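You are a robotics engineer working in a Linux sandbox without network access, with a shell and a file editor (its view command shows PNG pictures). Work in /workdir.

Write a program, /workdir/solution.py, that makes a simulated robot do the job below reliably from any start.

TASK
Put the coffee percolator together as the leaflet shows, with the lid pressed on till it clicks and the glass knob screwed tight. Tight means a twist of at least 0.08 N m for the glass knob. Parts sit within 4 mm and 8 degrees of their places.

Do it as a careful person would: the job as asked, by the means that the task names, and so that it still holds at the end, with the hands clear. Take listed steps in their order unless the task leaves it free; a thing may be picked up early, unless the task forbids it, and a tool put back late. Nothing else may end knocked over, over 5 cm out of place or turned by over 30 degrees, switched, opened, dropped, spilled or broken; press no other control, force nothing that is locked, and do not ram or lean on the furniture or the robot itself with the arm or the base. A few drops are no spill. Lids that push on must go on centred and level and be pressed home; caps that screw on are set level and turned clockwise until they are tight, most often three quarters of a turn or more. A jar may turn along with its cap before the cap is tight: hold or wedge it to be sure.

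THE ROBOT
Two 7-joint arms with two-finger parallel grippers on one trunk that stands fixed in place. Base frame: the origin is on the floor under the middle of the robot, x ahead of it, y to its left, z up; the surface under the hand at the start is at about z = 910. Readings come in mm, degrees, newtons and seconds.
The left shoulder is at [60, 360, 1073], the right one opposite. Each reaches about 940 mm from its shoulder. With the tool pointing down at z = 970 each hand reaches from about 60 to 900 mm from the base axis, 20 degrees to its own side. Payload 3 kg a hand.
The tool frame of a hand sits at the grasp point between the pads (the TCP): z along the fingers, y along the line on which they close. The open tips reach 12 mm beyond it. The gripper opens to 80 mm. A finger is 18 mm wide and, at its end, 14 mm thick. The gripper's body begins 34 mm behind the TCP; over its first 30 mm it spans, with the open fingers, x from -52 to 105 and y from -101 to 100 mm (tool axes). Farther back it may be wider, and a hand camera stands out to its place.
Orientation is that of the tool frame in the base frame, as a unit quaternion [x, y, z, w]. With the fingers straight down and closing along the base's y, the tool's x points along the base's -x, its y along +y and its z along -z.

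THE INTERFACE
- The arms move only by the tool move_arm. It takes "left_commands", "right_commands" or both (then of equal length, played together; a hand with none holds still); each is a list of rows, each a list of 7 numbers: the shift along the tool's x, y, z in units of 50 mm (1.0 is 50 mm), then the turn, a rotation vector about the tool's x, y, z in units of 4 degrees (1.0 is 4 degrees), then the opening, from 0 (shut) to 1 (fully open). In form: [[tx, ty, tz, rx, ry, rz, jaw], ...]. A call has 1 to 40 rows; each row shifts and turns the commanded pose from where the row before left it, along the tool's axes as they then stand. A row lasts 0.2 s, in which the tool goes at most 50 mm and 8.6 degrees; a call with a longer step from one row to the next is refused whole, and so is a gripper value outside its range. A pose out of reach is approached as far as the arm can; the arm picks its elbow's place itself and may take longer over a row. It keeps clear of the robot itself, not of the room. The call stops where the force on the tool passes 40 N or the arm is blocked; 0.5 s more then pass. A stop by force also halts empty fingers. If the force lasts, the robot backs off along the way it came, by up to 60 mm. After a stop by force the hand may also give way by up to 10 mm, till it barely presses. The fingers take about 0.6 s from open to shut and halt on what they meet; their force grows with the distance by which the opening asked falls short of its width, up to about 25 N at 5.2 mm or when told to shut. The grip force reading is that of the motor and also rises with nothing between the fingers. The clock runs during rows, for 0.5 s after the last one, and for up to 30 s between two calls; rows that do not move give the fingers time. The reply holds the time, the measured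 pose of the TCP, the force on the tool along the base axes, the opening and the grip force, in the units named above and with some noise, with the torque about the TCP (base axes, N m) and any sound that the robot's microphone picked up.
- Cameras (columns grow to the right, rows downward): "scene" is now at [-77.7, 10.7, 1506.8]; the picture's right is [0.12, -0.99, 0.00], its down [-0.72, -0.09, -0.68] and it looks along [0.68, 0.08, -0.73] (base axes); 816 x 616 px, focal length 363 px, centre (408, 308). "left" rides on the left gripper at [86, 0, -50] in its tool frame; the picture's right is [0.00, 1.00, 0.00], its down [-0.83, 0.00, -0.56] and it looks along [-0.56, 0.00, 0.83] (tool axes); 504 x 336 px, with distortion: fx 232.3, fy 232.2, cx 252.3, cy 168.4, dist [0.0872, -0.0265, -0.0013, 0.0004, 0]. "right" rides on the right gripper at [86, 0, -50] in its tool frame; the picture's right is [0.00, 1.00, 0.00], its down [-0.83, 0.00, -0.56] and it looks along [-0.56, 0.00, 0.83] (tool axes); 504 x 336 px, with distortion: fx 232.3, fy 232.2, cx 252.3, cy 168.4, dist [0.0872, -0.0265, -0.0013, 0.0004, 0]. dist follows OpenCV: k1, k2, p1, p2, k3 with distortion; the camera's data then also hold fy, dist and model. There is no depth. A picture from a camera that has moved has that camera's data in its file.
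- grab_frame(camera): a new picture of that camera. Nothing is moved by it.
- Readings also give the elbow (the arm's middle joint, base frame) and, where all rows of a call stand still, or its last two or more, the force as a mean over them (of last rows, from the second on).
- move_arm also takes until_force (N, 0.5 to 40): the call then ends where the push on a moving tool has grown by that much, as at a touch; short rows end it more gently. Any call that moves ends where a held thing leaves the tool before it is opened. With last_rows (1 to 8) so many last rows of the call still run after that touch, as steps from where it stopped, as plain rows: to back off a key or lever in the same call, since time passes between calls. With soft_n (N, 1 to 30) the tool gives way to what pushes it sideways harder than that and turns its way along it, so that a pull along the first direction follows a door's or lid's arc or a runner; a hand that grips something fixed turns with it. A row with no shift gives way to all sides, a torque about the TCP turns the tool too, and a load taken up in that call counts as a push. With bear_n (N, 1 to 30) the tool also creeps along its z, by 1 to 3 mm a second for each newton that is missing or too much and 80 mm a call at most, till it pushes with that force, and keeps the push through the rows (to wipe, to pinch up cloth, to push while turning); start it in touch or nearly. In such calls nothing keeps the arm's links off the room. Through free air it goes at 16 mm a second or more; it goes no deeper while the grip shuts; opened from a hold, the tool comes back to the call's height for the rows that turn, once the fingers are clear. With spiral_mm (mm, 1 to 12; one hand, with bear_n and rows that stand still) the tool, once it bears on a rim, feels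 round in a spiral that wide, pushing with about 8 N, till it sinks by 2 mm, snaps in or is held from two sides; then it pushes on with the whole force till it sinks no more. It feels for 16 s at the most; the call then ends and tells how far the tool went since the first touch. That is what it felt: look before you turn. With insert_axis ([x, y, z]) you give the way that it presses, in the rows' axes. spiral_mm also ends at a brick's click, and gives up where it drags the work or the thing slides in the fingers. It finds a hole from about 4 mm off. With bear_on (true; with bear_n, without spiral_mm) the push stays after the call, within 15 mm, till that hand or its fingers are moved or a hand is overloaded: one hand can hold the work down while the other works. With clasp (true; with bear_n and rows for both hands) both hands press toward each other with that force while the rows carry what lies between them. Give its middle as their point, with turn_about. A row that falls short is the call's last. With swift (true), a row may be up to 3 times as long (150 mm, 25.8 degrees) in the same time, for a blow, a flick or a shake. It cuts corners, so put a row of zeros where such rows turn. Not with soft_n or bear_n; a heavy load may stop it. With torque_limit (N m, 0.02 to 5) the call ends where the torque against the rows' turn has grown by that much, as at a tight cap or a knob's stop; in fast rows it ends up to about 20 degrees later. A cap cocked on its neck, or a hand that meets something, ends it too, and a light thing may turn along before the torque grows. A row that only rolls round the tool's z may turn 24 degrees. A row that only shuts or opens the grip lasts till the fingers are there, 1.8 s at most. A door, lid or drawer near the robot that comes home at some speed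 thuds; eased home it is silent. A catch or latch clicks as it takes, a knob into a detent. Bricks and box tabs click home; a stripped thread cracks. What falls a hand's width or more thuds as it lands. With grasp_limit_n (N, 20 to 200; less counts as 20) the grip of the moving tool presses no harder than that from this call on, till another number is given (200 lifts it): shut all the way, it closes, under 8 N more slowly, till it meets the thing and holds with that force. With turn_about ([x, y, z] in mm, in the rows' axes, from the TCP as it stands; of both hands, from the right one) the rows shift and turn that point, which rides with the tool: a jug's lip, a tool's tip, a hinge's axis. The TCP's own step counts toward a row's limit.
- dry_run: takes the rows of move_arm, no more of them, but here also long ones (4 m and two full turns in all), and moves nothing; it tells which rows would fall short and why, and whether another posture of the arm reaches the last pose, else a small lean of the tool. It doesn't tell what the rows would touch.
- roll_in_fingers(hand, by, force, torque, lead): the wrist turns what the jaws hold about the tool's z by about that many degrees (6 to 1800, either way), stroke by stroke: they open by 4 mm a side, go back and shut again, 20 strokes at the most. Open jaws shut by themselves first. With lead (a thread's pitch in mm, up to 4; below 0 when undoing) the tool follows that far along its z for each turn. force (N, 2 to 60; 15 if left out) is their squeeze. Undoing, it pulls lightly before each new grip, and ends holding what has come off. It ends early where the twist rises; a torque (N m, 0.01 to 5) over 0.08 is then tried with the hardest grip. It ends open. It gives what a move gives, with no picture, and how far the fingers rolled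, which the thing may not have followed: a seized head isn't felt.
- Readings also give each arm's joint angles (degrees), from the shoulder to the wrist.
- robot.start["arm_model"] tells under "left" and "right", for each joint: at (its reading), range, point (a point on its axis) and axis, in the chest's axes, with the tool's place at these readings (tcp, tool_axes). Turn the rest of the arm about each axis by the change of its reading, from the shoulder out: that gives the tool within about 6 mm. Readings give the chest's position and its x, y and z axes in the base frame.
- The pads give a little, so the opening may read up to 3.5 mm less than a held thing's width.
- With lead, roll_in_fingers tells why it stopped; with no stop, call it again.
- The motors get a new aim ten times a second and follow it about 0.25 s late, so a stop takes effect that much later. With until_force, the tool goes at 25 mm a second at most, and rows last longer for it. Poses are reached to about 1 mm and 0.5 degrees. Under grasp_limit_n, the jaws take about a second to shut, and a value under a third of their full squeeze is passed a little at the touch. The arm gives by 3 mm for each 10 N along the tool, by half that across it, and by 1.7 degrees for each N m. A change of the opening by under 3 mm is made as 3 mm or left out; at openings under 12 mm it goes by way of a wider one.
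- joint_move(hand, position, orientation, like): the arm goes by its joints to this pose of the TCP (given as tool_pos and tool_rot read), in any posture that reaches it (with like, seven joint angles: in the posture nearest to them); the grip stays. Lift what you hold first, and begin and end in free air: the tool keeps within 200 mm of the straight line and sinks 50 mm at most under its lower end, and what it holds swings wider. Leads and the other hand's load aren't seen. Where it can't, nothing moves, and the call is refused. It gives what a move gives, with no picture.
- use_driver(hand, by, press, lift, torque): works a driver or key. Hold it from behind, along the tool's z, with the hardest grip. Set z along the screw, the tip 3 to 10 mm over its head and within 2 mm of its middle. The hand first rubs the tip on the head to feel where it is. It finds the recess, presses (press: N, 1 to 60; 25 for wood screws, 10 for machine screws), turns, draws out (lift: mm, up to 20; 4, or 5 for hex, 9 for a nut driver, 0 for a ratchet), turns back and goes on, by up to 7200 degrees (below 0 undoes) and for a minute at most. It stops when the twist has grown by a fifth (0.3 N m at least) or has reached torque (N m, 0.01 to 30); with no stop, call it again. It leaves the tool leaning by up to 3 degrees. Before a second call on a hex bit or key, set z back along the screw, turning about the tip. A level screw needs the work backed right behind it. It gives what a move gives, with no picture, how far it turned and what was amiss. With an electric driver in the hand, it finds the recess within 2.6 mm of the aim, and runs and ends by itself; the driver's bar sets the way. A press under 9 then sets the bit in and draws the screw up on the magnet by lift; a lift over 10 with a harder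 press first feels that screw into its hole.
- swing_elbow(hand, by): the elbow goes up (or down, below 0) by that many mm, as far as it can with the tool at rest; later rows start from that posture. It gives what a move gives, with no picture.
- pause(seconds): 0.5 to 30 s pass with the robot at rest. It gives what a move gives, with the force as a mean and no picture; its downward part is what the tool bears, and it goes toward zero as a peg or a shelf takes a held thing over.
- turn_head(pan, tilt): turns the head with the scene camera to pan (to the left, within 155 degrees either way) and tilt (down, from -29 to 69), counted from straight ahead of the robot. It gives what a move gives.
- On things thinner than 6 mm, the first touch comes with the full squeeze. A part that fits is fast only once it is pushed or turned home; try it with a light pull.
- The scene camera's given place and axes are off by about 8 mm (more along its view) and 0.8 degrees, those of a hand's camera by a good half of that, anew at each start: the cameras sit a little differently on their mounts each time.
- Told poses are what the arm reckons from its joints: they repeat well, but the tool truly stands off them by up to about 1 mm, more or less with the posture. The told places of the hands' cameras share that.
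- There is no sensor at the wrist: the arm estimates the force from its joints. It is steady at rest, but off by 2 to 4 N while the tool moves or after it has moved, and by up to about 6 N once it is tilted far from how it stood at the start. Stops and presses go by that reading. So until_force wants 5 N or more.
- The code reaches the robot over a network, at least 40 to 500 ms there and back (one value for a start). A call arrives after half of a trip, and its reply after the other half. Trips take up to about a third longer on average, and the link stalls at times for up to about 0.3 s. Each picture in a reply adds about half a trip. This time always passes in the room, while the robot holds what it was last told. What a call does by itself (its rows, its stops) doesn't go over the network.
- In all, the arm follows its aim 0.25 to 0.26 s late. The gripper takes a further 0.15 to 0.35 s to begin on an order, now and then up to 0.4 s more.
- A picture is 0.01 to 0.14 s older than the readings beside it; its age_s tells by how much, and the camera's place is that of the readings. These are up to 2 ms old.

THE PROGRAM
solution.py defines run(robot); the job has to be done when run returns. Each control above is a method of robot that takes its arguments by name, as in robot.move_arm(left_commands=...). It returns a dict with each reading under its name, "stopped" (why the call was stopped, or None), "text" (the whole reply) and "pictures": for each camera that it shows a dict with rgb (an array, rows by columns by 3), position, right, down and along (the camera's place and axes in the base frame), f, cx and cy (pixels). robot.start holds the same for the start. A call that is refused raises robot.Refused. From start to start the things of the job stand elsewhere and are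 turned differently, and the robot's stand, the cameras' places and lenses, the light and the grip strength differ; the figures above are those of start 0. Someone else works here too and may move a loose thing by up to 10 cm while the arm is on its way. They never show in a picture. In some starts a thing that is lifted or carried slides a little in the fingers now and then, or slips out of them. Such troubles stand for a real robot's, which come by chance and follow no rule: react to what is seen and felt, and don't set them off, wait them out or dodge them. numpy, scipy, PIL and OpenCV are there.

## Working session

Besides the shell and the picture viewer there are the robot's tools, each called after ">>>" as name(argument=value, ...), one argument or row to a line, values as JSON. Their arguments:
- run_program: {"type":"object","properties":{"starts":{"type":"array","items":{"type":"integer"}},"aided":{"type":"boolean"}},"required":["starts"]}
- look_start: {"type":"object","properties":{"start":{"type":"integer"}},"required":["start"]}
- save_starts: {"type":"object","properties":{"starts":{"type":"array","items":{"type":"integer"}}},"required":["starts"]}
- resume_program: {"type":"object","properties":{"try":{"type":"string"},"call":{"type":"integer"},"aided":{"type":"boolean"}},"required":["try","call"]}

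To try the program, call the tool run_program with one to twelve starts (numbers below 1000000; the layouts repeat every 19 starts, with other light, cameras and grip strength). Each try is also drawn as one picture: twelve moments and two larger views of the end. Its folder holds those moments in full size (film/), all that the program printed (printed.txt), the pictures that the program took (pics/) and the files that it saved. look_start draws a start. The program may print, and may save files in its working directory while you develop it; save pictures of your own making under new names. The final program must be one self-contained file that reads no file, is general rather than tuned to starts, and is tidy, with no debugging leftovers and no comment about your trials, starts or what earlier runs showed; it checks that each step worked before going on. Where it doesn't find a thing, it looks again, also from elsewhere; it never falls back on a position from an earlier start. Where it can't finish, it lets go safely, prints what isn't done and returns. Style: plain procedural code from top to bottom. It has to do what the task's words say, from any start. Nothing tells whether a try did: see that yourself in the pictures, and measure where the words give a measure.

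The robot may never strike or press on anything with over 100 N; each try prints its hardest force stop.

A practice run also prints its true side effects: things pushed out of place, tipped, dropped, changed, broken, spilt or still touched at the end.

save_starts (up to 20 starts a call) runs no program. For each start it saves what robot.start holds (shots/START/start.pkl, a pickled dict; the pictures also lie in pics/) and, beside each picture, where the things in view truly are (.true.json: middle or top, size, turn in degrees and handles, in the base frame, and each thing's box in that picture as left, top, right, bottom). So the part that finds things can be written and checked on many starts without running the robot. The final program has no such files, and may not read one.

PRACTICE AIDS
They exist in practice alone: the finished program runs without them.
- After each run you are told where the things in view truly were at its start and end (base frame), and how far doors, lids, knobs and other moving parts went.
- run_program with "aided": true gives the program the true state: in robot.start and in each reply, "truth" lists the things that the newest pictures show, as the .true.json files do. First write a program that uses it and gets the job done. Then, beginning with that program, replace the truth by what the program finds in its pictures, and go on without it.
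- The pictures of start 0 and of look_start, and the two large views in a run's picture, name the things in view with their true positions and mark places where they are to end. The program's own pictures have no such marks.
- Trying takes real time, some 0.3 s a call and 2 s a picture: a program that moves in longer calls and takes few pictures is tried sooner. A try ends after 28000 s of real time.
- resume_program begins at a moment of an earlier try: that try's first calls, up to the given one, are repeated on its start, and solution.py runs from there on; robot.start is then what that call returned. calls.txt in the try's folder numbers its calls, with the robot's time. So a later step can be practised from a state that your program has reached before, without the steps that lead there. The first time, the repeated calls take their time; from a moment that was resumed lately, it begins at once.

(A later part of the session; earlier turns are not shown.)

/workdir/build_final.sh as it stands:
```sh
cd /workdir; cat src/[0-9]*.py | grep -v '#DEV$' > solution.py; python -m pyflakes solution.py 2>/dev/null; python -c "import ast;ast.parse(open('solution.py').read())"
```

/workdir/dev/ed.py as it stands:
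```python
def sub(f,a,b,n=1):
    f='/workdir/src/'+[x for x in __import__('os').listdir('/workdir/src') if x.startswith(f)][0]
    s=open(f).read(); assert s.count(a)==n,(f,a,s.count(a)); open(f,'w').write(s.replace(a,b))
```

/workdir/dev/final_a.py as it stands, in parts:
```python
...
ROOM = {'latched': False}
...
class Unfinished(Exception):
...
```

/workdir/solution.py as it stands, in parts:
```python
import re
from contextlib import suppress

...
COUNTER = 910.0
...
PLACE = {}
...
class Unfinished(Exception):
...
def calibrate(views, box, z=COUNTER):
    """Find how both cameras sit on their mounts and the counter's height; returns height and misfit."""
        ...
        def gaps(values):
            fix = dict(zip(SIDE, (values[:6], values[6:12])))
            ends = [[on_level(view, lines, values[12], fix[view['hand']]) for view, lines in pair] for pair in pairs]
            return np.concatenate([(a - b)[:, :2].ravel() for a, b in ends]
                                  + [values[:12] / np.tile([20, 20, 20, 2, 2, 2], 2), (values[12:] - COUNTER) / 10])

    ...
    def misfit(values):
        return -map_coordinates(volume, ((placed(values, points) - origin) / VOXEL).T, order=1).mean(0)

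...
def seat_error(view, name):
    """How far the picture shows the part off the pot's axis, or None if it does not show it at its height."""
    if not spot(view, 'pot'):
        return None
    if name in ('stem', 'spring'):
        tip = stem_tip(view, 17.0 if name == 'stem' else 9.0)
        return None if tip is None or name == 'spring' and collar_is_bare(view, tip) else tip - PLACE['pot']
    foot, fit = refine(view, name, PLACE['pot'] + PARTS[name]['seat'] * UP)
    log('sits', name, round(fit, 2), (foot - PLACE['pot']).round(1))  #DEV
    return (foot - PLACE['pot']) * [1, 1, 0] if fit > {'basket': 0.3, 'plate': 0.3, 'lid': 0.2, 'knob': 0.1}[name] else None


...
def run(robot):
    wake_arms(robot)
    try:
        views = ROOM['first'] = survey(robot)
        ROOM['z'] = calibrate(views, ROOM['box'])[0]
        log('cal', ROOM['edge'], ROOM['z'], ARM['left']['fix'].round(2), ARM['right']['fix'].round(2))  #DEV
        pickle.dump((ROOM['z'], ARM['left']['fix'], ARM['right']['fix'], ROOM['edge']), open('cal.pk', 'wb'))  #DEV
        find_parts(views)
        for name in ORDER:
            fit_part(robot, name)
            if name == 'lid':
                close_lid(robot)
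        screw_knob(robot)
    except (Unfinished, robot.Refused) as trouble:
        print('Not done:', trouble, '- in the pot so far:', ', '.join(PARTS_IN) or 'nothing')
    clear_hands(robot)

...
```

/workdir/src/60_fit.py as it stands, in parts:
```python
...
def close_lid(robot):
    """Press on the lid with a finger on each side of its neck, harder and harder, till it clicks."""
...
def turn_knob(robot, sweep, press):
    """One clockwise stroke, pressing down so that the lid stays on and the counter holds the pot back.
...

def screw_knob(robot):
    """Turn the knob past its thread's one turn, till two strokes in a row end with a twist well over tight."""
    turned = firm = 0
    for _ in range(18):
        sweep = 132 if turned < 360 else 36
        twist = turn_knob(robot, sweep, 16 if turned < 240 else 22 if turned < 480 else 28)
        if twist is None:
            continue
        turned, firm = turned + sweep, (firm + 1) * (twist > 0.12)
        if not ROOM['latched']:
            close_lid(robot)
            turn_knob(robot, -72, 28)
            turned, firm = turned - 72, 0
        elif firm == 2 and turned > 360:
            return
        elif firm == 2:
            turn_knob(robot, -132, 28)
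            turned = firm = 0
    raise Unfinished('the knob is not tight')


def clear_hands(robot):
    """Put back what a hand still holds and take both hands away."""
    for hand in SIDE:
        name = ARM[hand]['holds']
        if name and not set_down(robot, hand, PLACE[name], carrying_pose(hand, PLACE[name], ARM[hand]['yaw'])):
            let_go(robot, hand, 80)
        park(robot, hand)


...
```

```bash
cd /workdir; python - <<'E'
exec(open('dev/ed.py').read())
s=open('src/60_fit.py').read()
a=s.index('def screw_knob'); b=s.index('def clear_hands')
s=s[:a]+'''def screw_knob(robot):
    """Turn the knob past its thread's one turn, till the last three strokes end with a twist well over tight."""
    turned, twists = 0, []
    for _ in range(18):
        sweep = 132 if turned < 360 else 36
        twist = turn_knob(robot, sweep, 16 if turned < 240 else 22 if turned < 360 else 28)
        if twist is None:
            continue
        turned += sweep
        twists.append(twist)
        if not ROOM['latched']:
            close_lid(robot)
            turn_knob(robot, -72, 28)
            turned, twists = min(turned, 360) - 72, []
        elif turned < 360 and len(twists) > 1 and min(twists) > 0.12:
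            turn_knob(robot, -132, 28)
            turned, twists = 0, []
        elif turned > 400 and len(twists) > 2 and np.mean(twists[-3:]) > 0.11:
            return
    raise Unfinished('the knob is not tight')


'''+s[b:]
open('src/60_fit.py','w').write(s)
E
cat src/20_camera.py src/25_find.py src/35_fallen.py
```

```text
# ---------------------------------------------------------------- the hand cameras

TCP_IN_CAMERA = np.array([0.0, 43.0, 89.7])
CIRCLE = np.array([heading(angle) for angle in np.arange(0, 360, 7.5)])
TONES = np.float32([[1 / 3, -1.6], [1 / 3, 0], [1 / 3, 1.6]])


def camera_pose(view, fix=None):
    """Place and axes of a picture's camera, corrected for how it sits on its mount."""
    fix = ARM[view['hand']]['fix'] if fix is None else fix
    axes = view['axes']
    return view['position'] + axes @ fix[:3], axes @ Rotation.from_rotvec(fix[3:6], degrees=True).as_matrix()


def project(view, points):
    place, axes = camera_pose(view)
    local = (np.asarray(points) - place) @ axes
    x, y = (local[..., k] / np.maximum(local[..., 2], 1e-3) for k in (0, 1))
    k1, k2, p1, p2, k3 = view['dist']
    r2 = np.minimum(x * x + y * y, 2.0)
    gain = 1 + r2 * (k1 + r2 * (k2 + r2 * k3))
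    u = view['f'] * (x * gain + 2 * p1 * x * y + p2 * (r2 + 2 * x * x)) + view['cx']
    v = view['fy'] * (y * gain + p1 * (r2 + 2 * y * y) + 2 * p2 * x * y) + view['cy']
    return np.clip(np.stack([u, v], -1), -2000, 2000).astype(np.float32)


def sight_lines(view, pixels):
    lens = np.array([[view['f'], 0, view['cx']], [0, view['fy'], view['cy']], [0, 0, 1]])
    flat = cv2.undistortPointsIter(np.reshape(pixels, (-1, 1, 2)).astype(float), lens, np.array(view['dist'], float),
                                   None, None, (3, 30, 1e-9))[:, 0]
    return np.c_[flat, np.ones(len(flat))]


def sample(image, pixels):
    return cv2.remap(image, pixels, None, cv2.INTER_LINEAR)


def level_grid(box, z, cell):
    """Points of a level plane; box is (x from, x to, y from, y to)."""
    xs, ys = np.arange(box[0], box[1], cell), np.arange(box[2], box[3], cell)
    return np.stack(np.broadcast_arrays(xs[:, None], ys[None], z), -1)


def hull_mask(view, points, mask):
    """Blank what a body with these points covers, as far as it lies in front of the camera."""
    points = points[(points - view['position']) @ view['axes'][:, 2] > 15]
    if len(points):
        cv2.fillConvexPoly(mask, cv2.convexHull(project(view, points[None])[0].astype(np.int32)), 0)


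def prepare(picture, hand):
    arm = ARM[hand]
    left, _, right = np.linalg.svd(np.array([picture['right'], picture['down'], picture['along']], float).T)
    view = dict(picture, hand=hand, axes=left @ right, position=arm['at'] - left @ right @ TCP_IN_CAMERA,
                cx=picture['cx'] - 0.4, cy=picture['cy'] - 0.4)
    view['log'] = np.log(picture['rgb'].astype(np.float32) + 12)
    tones = cv2.GaussianBlur(view['log'] @ TONES, (0, 0), 0.7)
    view['slopes'] = np.dstack(np.gradient(tones, axis=(1, 0)))
    tint = cv2.GaussianBlur(view['log'][..., 1:] - view['log'][..., :1], (0, 0), 1.2)
    tint -= np.median(tint, (0, 1))
    vivid = (np.abs(tint[..., 0]) > 0.38) | (tint[..., 1] < -0.6)
    view['dull'] = 1 - cv2.dilate(cv2.morphologyEx(np.float32(vivid), cv2.MORPH_OPEN, np.ones((3, 3))), np.ones((7, 7)))
    view['clear'] = np.zeros(picture['rgb'].shape[:2], np.float32)
    view['clear'][3:-3, 3:-3] = 1
    for side in (1, -1):
        for outline in (((-1, 14), (16, 14), (-1, -14), (22, -14)), ((-1, -10), (20, 0), (10, -45), (42, -45))):
            corners = [(x, side * (arm['width'] / 2 + y), z) for x in (-11, 11) for y, z in outline]
            hull_mask(view, arm['at'] + np.array(corners) @ arm['axes'].T, view['clear'])
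    for radius, top in PARTS[arm['holds']]['bulk'] if arm['holds'] in ORDER else ():
        foot = arm['at'] + arm['axes'] @ arm['part']
        hull_mask(view, foot + (radius + 2) * CIRCLE + np.array([-4, top])[:, None, None] * UP, view['clear'])
    return view


def counter_texture(view, grid, cell):
    """The picture laid on a level grid with its shading taken out, and where it is usable."""
    pixels = project(view, grid)
    grey = cv2.remap(view['log'].mean(2), pixels, None, cv2.INTER_CUBIC, borderMode=cv2.BORDER_REPLICATE)
    away = grid - camera_pose(view)[0]
    usable = (sample(view['clear'], pixels) > 0.99) & (np.hypot(away[..., 0], away[..., 1]) < -1.2 * away[..., 2])
    return cv2.GaussianBlur(grey, (0, 0), 0.7) - cv2.GaussianBlur(grey, (0, 0), 4 / cell), usable


def match_patches(views, box, z, cell, reach):
    """Pairs of sight lines that meet on the same patch of the counter's pattern."""
    half = 12
    grid = level_grid(box, z, cell)
    layers = [counter_texture(view, grid, cell) for view in views]
    whole = [cv2.erode(usable.astype(np.uint8), np.ones((2 * half + 1,) * 2)) > 0 for _, usable in layers]
    edge = half + reach
    pairs = []
    for a in range(len(views)):
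        for b in range(a):
            found = []
            for i, j in np.argwhere((whole[a] & whole[b])[edge:-edge:16, edge:-edge:16]) * 16 + edge:
                fit = cv2.matchTemplate(layers[b][0][i - edge:i + edge + 1, j - edge:j + edge + 1],
                                        layers[a][0][i - half:i + half + 1, j - half:j + half + 1],
                                        cv2.TM_CCOEFF_NORMED)
                k, m = np.unravel_index(fit.argmax(), fit.shape)
                if fit[k, m] < 0.6 or not 0 < k < 2 * reach or not 0 < m < 2 * reach:
                    continue
                after, before = fit[[k + 1, k], [m, m + 1]], fit[[k - 1, k], [m, m - 1]]
                bend = 2 * fit[k, m] - after - before
                if bend.min() > 0.04:
                    shift = np.array([k, m]) - reach + 0.5 * (after - before) / bend
                    found.append([grid[i, j], grid[i, j] + np.r_[shift * cell, 0]])
            if len(found) > 3:
                found = np.array(found)
                pairs.append([(views[n], sight_lines(views[n], project(views[n], found[:, k])))
                              for k, n in enumerate((a, b))])
    return pairs


def on_level(view, lines, z, fix=None):
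    place, axes = camera_pose(view, fix)
    lines = lines @ axes.T
    return place + lines * ((z - place[2]) / lines[:, 2])[:, None]


def calibrate(views, box, z=COUNTER):
    """Find how both cameras sit on their mounts and the counter's height; returns height and misfit."""
    for cell, reach, scales in ((2.0, 18, (5, 1.5, 0.5)), (1.5, 4, (0.4,)), (1.2, 3, (0.3,))):
        pairs = []
        for hand in SIDE:
            pairs += match_patches([view for view in views if view['hand'] == hand], box, z, cell, reach)

        def gaps(values):
            fix = dict(zip(SIDE, (values[:6], values[6:12])))
            ends = [[on_level(view, lines, values[12], fix[view['hand']]) for view, lines in pair] for pair in pairs]
            return np.concatenate([(a - b)[:, :2].ravel() for a, b in ends]
                                  + [values[:12] / np.tile([20, 20, 20, 2, 2, 2], 2), (values[12:] - COUNTER) / 10])

        values = np.r_[ARM['left']['fix'], ARM['right']['fix'], z]
        for scale in scales:
            values = least_squares(gaps, values, loss='cauchy', f_scale=scale).x
        ARM['left']['fix'], ARM['right']['fix'], z = values[:6], values[6:12], values[12]
    return z, np.median(np.abs(gaps(values))), len(gaps(values))


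# ---------------------------------------------------------------- finding the parts in pictures

RINGS = {
    'pot': [(45.6, 135, 1), (49.1, 134.3, 0.6)],
    'stem': [(29, 5, 1)],
    'basket': [(32.5, 44.5, 1), (36, 44.5, 0.7), (4.7, 42, 0.4), (7.4, 42, 0.3)],
    'plate': [(35.9, 3.3, 1), (4.9, 16.3, 0.5)],
    'lid': [(50.5, 10.3, 1), (12.3, 30, 0.5), (16.5, 31.5, 0.2)],
    'tip': [(2.5, 136, 1)],
}
HULLS = {
    'knob': [(11.5, 0), (16.2, 8.5), (16.2, 21.5), (13.7, 26.3), (6, 30.5)],
    'spring': [(7, 0.7), (7, 15.3)],
    'basket': [(36, 0.5), (36, 44.5)],
}
HANDLE = [(60, 116), (68, 116), (76, 115), (84, 110), (88, 100), (88, 88), (88, 76), (88, 64), (86, 52)]
FINE = 1.5


def laid_flat(view, box, z):
    """The picture's log colours on a level grid, where they are usable, and where they are dull as steel or glass."""
    grid = level_grid(box, z, FINE)
    pixels = project(view, grid)
    away = grid - camera_pose(view)[0]
    usable = (sample(view['clear'], pixels) > 0.99) & (np.hypot(away[..., 0], away[..., 1]) < -1.5 * away[..., 2])
    usable = cv2.erode(usable.astype(np.float32), np.ones((5, 5)))
    return sample(view['log'], pixels), usable, usable * sample(view['dull'], pixels)


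def unhidden(view, name):
    """The view without the stretches that the other parts cover."""
    clear = view['clear'].copy()
    for x, y, radius, top in columns(skip=[name, ARM[view['hand']]['holds']]):
        hull_mask(view, [x, y, 0] + radius * CIRCLE + np.array([ROOM['z'], top])[:, None, None] * UP, clear)
    return dict(view, clear=clear)


def polar_kernel(reach):
    steps = FINE * np.arange(-int(reach / FINE), int(reach / FINE) + 1)
    return np.hypot(steps[:, None], steps[None]), np.arctan2(steps[None], steps[:, None])


def spread(image, kernel, total=None):
    return cv2.filter2D(image, -1, kernel / (total or kernel.sum()), borderType=cv2.BORDER_CONSTANT)


def ring_scores(view, name, box, z):
    """For each place of the foot: how well edges follow the part's circles, and how much of them is in view."""
    score = seen = 0
    for radius, height, weight in RINGS[name]:
        flat, usable, dull = laid_flat(view, box, z + height)
        tones = cv2.GaussianBlur(flat @ TONES, (0, 0), 0.7)
        down, across = np.gradient(tones, axis=(0, 1))
        strength = dull / ((down ** 2 + across ** 2).sum(2) + 0.02 ** 2)
        out, angle = polar_kernel(radius + 4)
        ring = np.exp(-0.5 * (out - radius) ** 2)
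        total = ring.sum() * sum(w for _, _, w in RINGS[name]) / weight
        score += spread((down ** 2 - across ** 2).sum(2) * strength, ring * np.cos(2 * angle), total)
        score += spread(2 * (down * across).sum(2) * strength, ring * np.sin(2 * angle), total)
        seen += spread(usable, ring, total)
    return score, seen


def blob_contrast(layer, radius, around):
    """By how much a disc stands above all that lies round it."""
    out, angle = polar_kernel(around[1])
    ring = (out > around[0]) & (out < around[1])
    sides = [spread(layer, ring * (np.cos(angle - side) > 0.85)) for side in np.radians(range(0, 360, 45))]
    return spread(layer, 1.0 * (out < radius)) - np.sort(sides, 0)[-2:].mean(0)


def blob_scores(view, name, box, z):
    """The same for the knob, by its green tint, and for the spring, by its dark bore and its glinting coils."""
    flat, usable, dull = laid_flat(unhidden(view, name), box, z + (15 if name == 'knob' else 9))
    disc = 1.0 * (polar_kernel(30)[0] < (22 if name == 'knob' else 11))
    seen = 1.0 * (spread(usable, disc) > 0.97)
    if name == 'knob':
        cues = [blob_contrast(flat @ np.float32([-1, 0.7, 0.3]), 14, (22, 28)) / 0.16]
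    else:
        grey = flat.mean(2)
        ground = cv2.medianBlur(np.uint8(grey * 45), 25) / np.float32(45)
        slope = np.hypot(*np.gradient(cv2.GaussianBlur(grey, (0, 0), 0.6)))
        cues = [cv2.dilate(blob_contrast(-grey, 3.5, (8, 13)), np.ones((3, 3))) / 0.6,
                blob_contrast(np.minimum(np.abs(grey - ground), 0.5), 7, (14, 24)) / 0.25,
                blob_contrast(np.minimum(slope, 0.2), 7, (14, 24)) / 0.08]
    return np.clip(cues, 0, 1).mean(0) * seen * (spread(dull, disc) > 0.85), seen


def scan(views, name, box, z):
    """Places of a level grid and how much the part seems to stand at each, from 0 to about 1."""
    score, seen = 0, 0
    for view in views:
        fit, part = (ring_scores if name in RINGS else blob_scores)(view, name, box, z)
        score, seen = score + fit, seen + part
    return level_grid(box, z, FINE), score / np.maximum(seen, 0.7 + 0.15 * len(views))


def outline(view, name, foot, axes=np.eye(3)):
    """Points on a part's edges, counted from its foot, with their normals in the picture and their weights."""
    if name in RINGS and axes[2, 2] > 0.9:
        loops = np.array([radius * CIRCLE + height * UP for radius, height, _ in RINGS[name]]) @ axes.T
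        weights = [weight for _, _, weight in RINGS[name]]
    else:
        points = np.vstack([radius * CIRCLE + height * UP for radius, height in HULLS[name]]) @ axes.T
        pixels = project(view, foot + points)
        hull = cv2.convexHull(pixels, returnPoints=False).ravel()
        hull = np.r_[hull, hull[0]]
        way = np.r_[0, np.cumsum(np.linalg.norm(np.diff(pixels[hull], axis=0), axis=1))]
        steps = np.linspace(0, way[-1], len(CIRCLE), endpoint=False)
        loops, weights = np.array([np.interp(steps, way, points[hull, k]) for k in range(3)]).T[None], [1]
    pixels = project(view, foot + loops)
    normals = (np.roll(pixels, 1, 1) - np.roll(pixels, -1, 1))[..., ::-1] * [1, -1]
    normals /= np.linalg.norm(normals, axis=-1, keepdims=True) + 1e-6
    return loops.reshape(-1, 3), normals.reshape(-1, 2), np.repeat(weights, len(CIRCLE)) / sum(weights) / len(CIRCLE)


def edge_match(view, feet, points, normals, weights):
    """How well the picture's edges follow an outline set at each of these places."""
    pixels = project(view, feet[:, None] + points)
    slopes = sample(view['slopes'], pixels).reshape(pixels.shape + (2,))
    across = np.linalg.norm(np.einsum('knit,ni->knt', slopes, normals), axis=-1)
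    along = np.linalg.norm(np.einsum('knit,ni->knt', slopes, normals[:, ::-1] * [1, -1]), axis=-1)
    seen = sample(view['clear'], pixels) * weights
    return ((across / (across + 0.12) - along / (along + 0.12)) * seen).sum(1) / np.maximum(seen.sum(1), 0.7)


def refine(view, name, foot, reach=4.0):
    """The place near this one where the part fits the picture best, and how well it fits."""
    for span, step in ((reach, 0.5), (0.5, 0.125)):
        feet = foot + level_grid((-span, span + 0.01) * 2, 0, step).reshape(-1, 3)
        match = edge_match(view, feet, *outline(view, name, foot))
        foot = feet[match.argmax()]
    return foot, match.max()


def peaks(grid, score, count):
    """The best places, well apart from each other, with their scores."""
    found, score = [], score.copy()
    for _ in range(count):
        best = np.unravel_index(score.argmax(), score.shape)
        found.append((grid[best], score[best]))
        score[np.linalg.norm(grid - grid[best], axis=-1) < 18] = -1
    return found


def handle_bearing(views, pot):
    """The direction of the pot's black handle."""
    angles = np.arange(0, 360, 2)
    ways = np.array([heading(angle) for angle in angles])
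    path = np.array([pot + out * ways + height * UP for out, height in HANDLE])
    score = seen = 0
    for view in views:
        clear = view['clear'].copy()
        hull_mask(view, pot + 54 * CIRCLE + np.array([0, 138])[:, None, None] * UP, clear)
        pixels = project(view, path)
        grey, shown = sample(view['log'].mean(2), pixels), sample(clear, pixels) > 0.99
        sides = np.minimum(*[np.roll(np.where(shown, grey, 9), by, 1) for by in (-8, 8)])
        shown &= sides < 9
        score, seen = score + (np.clip((sides - grey) / 0.7, -0.3, 1) * shown).sum(0), seen + shown.sum(0)
    score = score / np.maximum(seen, 3 + len(views))
    score = np.mean([np.roll(score, by) for by in range(-2, 3)], 0)
    return angles[score.argmax()]


# ---------------------------------------------------------------- finding a part that has fallen over

EDGES = {
    'stem': [(28, 3)] + [(2, height) for height in range(12, 132, 6)],
    'spring': [(6, 1), (6, 8), (6, 15)],
    'basket': [(35, 44), (35, 1)],
}
# Of a part on its side. least: the lowest match at which a survey shows it; waists, tilts: where along its axis
# and with which tilts of the hand it may be taken; limits: between which tilts the hand may set it down.
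LYING = {
    'stem': dict(least=0.33, waists=(72, 84, 96, 108, 118), tilts=range(-52, 30, 8), limits=(-65, 55)),
    'spring': dict(least=0.5, waists=(8,), tilts=(-44, -36, 20, 28), limits=(-45, 24)),
    'basket': dict(least=0.33, waists=(41,), tilts=(-52, -44, -36, 38), limits=(-52, 40)),
}
VOXEL = 2.5


def new_edges(before, now):
    """Where a picture has sharp edges that an earlier one from the same pose has not."""
    old, new = [np.linalg.norm(view['slopes'], axis=-1) for view in (before, now)]
    pixels = np.stack(np.meshgrid(*[np.arange(n) for n in new.shape[::-1]]), -1)[::24, ::24]
    ground = on_level(now, sight_lines(now, pixels), ROOM['z'])
    warp = cv2.findHomography(pixels.reshape(-1, 2), project(before, ground), cv2.LMEDS)[0]
    old = cv2.warpPerspective(old, warp, new.shape[::-1], flags=cv2.INTER_LINEAR + cv2.WARP_INVERSE_MAP)
    return cv2.GaussianBlur(np.clip((new - 1.1 * cv2.dilate(old, np.ones((3, 3)))) / 0.06, 0, 1), (0, 0), 1.2)


def change_volume(views, name):
    """For points over the counter, apart from the other parts: how far all pictures show something new there.

    A glint on a coloured thing is as small as the spring, so for that only dull colours count."""
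    known = columns(skip=[name])
    edges = [np.log(new_edges(before, now) * (now['dull'] if name == 'spring' else 1) + 0.15)
             for before, now in zip(ROOM['first'], views)]
    layers = []
    for height in np.arange(0, 80, VOXEL):
        grid = level_grid(ROOM['box'], ROOM['z'] + height, VOXEL)
        total, seen = 0, 0
        for view, new in zip(views, edges):
            pixels = project(view, grid)
            shown = sample(view['clear'], pixels) > 0.99
            total, seen = total + sample(new, pixels) * shown, seen + shown
        layers.append(np.exp((total + np.log(0.15)) / (seen + 1)) * (gaps_to(grid, known) > 3))
    return np.stack(layers, -1)


def find_fallen(views, name):
    """The likeliest pose of a part among what is new: (score, foot, axes)."""
    volume = change_volume(views, name)
    origin = np.array([ROOM['box'][0], ROOM['box'][2], ROOM['z']])
    points = np.vstack([radius * CIRCLE[::2 if radius > 12 else 6 if radius > 4 else 24] + height * UP
                        for radius, height in EDGES[name]])
    middle = points.mean(0)

    def placed(values, points):
        turned = (points - middle) @ Rotation.from_euler('ZY', values[3:].T, degrees=True).as_matrix().transpose(0, 2, 1)
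        return turned + values[:3].T[:, None] - turned[..., 2].min(1)[:, None, None] * UP

    def misfit(values):
        return -map_coordinates(volume, ((placed(values, points) - origin) / VOXEL).T, order=1).mean(0)

    blobs = cv2.GaussianBlur((volume ** 3).mean(2), (0, 0), 3)
    fits = [differential_evolution(misfit, [(x - 50, x + 50), (y - 50, y + 50), (z, z + 25), (-200, 200), (0, 180)],
                                   popsize=40, maxiter=150, tol=1e-3, seed=0, polish=False, vectorized=True, updating='deferred')
            for (x, y, z), _ in peaks(level_grid(ROOM['box'], ROOM['z'], VOXEL), blobs, 8)]
    best = min(fits, key=lambda fit: fit.fun)
    log('fallen', name, np.array([-f.fun for f in fits]) * 100, best.x)  #DEV
    axes = Rotation.from_euler('ZY', best.x[3:], degrees=True)
    return -best.fun, placed(best.x[:, None], points)[0].mean(0) - axes.apply(middle), axes.as_matrix()


def end_brightness(views, middle, axes, sense):
    """How bright the top (sense 1) or the bottom (-1) of a lying part is in the pictures that face it."""
    disc = middle + (20 * CIRCLE + 22 * sense * UP) @ axes.T
    facing = [max(sense * (view['position'] - middle) @ axes[:, 2], 1e-3) for view in views]
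    shades = [sample(view['log'], project(view, disc[None])).mean() - np.median(view['log']) for view in views]
    return np.average(shades, weights=facing)


def rest_pose(views, name, near):
    """How the spring or the basket rests near this point, its darker end taken as the top: (score, foot, axes)."""
    (radius, low), (_, high) = HULLS[name]
    half = (low + high) / 2
    best = -1, None, None
    for turn, lean in [(0, 0)] + [(turn, 90) for turn in range(0, 180, 4)]:
        axes = Rotation.from_euler('ZY', [turn, lean], degrees=True).as_matrix()
        foot = np.r_[near[:2], ROOM['z'] + (radius if lean else half)] - half * axes[:, 2]
        feet = foot + level_grid((-9, 9.1) * 2, 0, 1.0).reshape(-1, 3)
        match = np.mean([edge_match(view, feet, *outline(view, name, foot, axes)) for view in views], 0)
        if match.max() > best[0]:
            best = match.max(), feet[match.argmax()] + half * axes[:, 2], axes
    fit, middle, axes = best
    log('rests', name, round(fit, 2), middle, axes[:, 2] * 10)  #DEV
    if axes[2, 2] < 0.9 and end_brightness(views, middle, axes, 1) > end_brightness(views, middle, axes, -1):
        axes = axes * [-1, 1, -1]
    return fit, middle - half * axes[:, 2], axes
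```

```bash
cd /workdir; for d in runs/03[3-9]* runs/04[0-2]* runs/04[57]*; do f=$d/log.txt; [ -f $f ] || continue; grep -q "^DROP" $f && continue; l=$(grep -h "^LOST" $f | awk '{printf "%s ",$2}'); echo "$(basename $d) $l"; done | awk '{n++; if(NF>1){print; k++}} END{print n,k}'; sh build_final.sh; awk 'length>120{print FILENAME": "FNR": "length}' solution.py; grep -n "log(\|pickle\|off(" solution.py | grep -v "np.log\|'log'"; python - <<'E'
import ast,re
s=open('/workdir/solution.py').read(); t=ast.parse(s)
names=[n.name for n in t.body if isinstance(n,(ast.FunctionDef,ast.ClassDef))]+[x.id for n in t.body if isinstance(n,ast.Assign) for x in n.targets if isinstance(x,ast.Name)]+[a.asname or a.name for n in t.body if isinstance(n,(ast.Import,ast.ImportFrom)) for a in n.names]
print([n for n in names if len(re.findall(r'\b'+n+r'\b',s))<2], len(s.split('\n')))
E
```

```text
037_start111 basket 
037_start121 lid 
045_start141 stem lid 
047_start142 plate 
49 4
solution.py: 699: 121
solution.py: 707: 129
solution.py: 1292: 124
['run'] 1468
```

```bash
cd /workdir; python - <<'E'
exec(open('dev/ed.py').read())
sub('35','''        turned = (points - middle) @ Rotation.from_euler('ZY', values[3:].T, degrees=True).as_matrix().transpose(0, 2, 1)
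''','''        turns = Rotation.from_euler('ZY', values[3:].T, degrees=True).as_matrix()
        turned = (points - middle) @ turns.transpose(0, 2, 1)
''')
sub('35','''                                   popsize=40, maxiter=150, tol=1e-3, seed=0, polish=False, vectorized=True, updating='deferred')
''','''                                   popsize=40, maxiter=150, tol=1e-3, seed=0, polish=False, vectorized=True,
                                   updating='deferred')
''')
sub('60','''    return (foot - PLACE['pot']) * [1, 1, 0] if fit > {'basket': 0.3, 'plate': 0.3, 'lid': 0.2, 'knob': 0.1}[name] else None
''','''    least = {'basket': 0.3, 'plate': 0.3, 'lid': 0.2, 'knob': 0.1}[name]
    return (foot - PLACE['pot']) * [1, 1, 0] if fit > least else None
''')
sub('20','''def calibrate(views, box, z=COUNTER):
    """Find how both cameras sit on their mounts and the counter's height; returns height and misfit."""
''','''def calibrate(views, box):
    """Find how both cameras sit on their mounts; gives the counter's height."""
    z = COUNTER
''')
sub('20',"    return z, np.median(np.abs(gaps(values))), len(gaps(values))\n","    return z\n")
sub('60',"calibrate(views, ROOM['box'])[0]","calibrate(views, ROOM['box'])")
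sub('10',"import re\nfrom contextlib",'''"""Put the percolator together: stem, spring, basket, plate, the lid pressed home and the knob screwed tight."""
import re
from contextlib''')
E
sh build_final.sh; awk 'length>120{print FILENAME": "FNR": "length}' solution.py; cp solution.py dev/final_b.py
```

```text
(no output)
```

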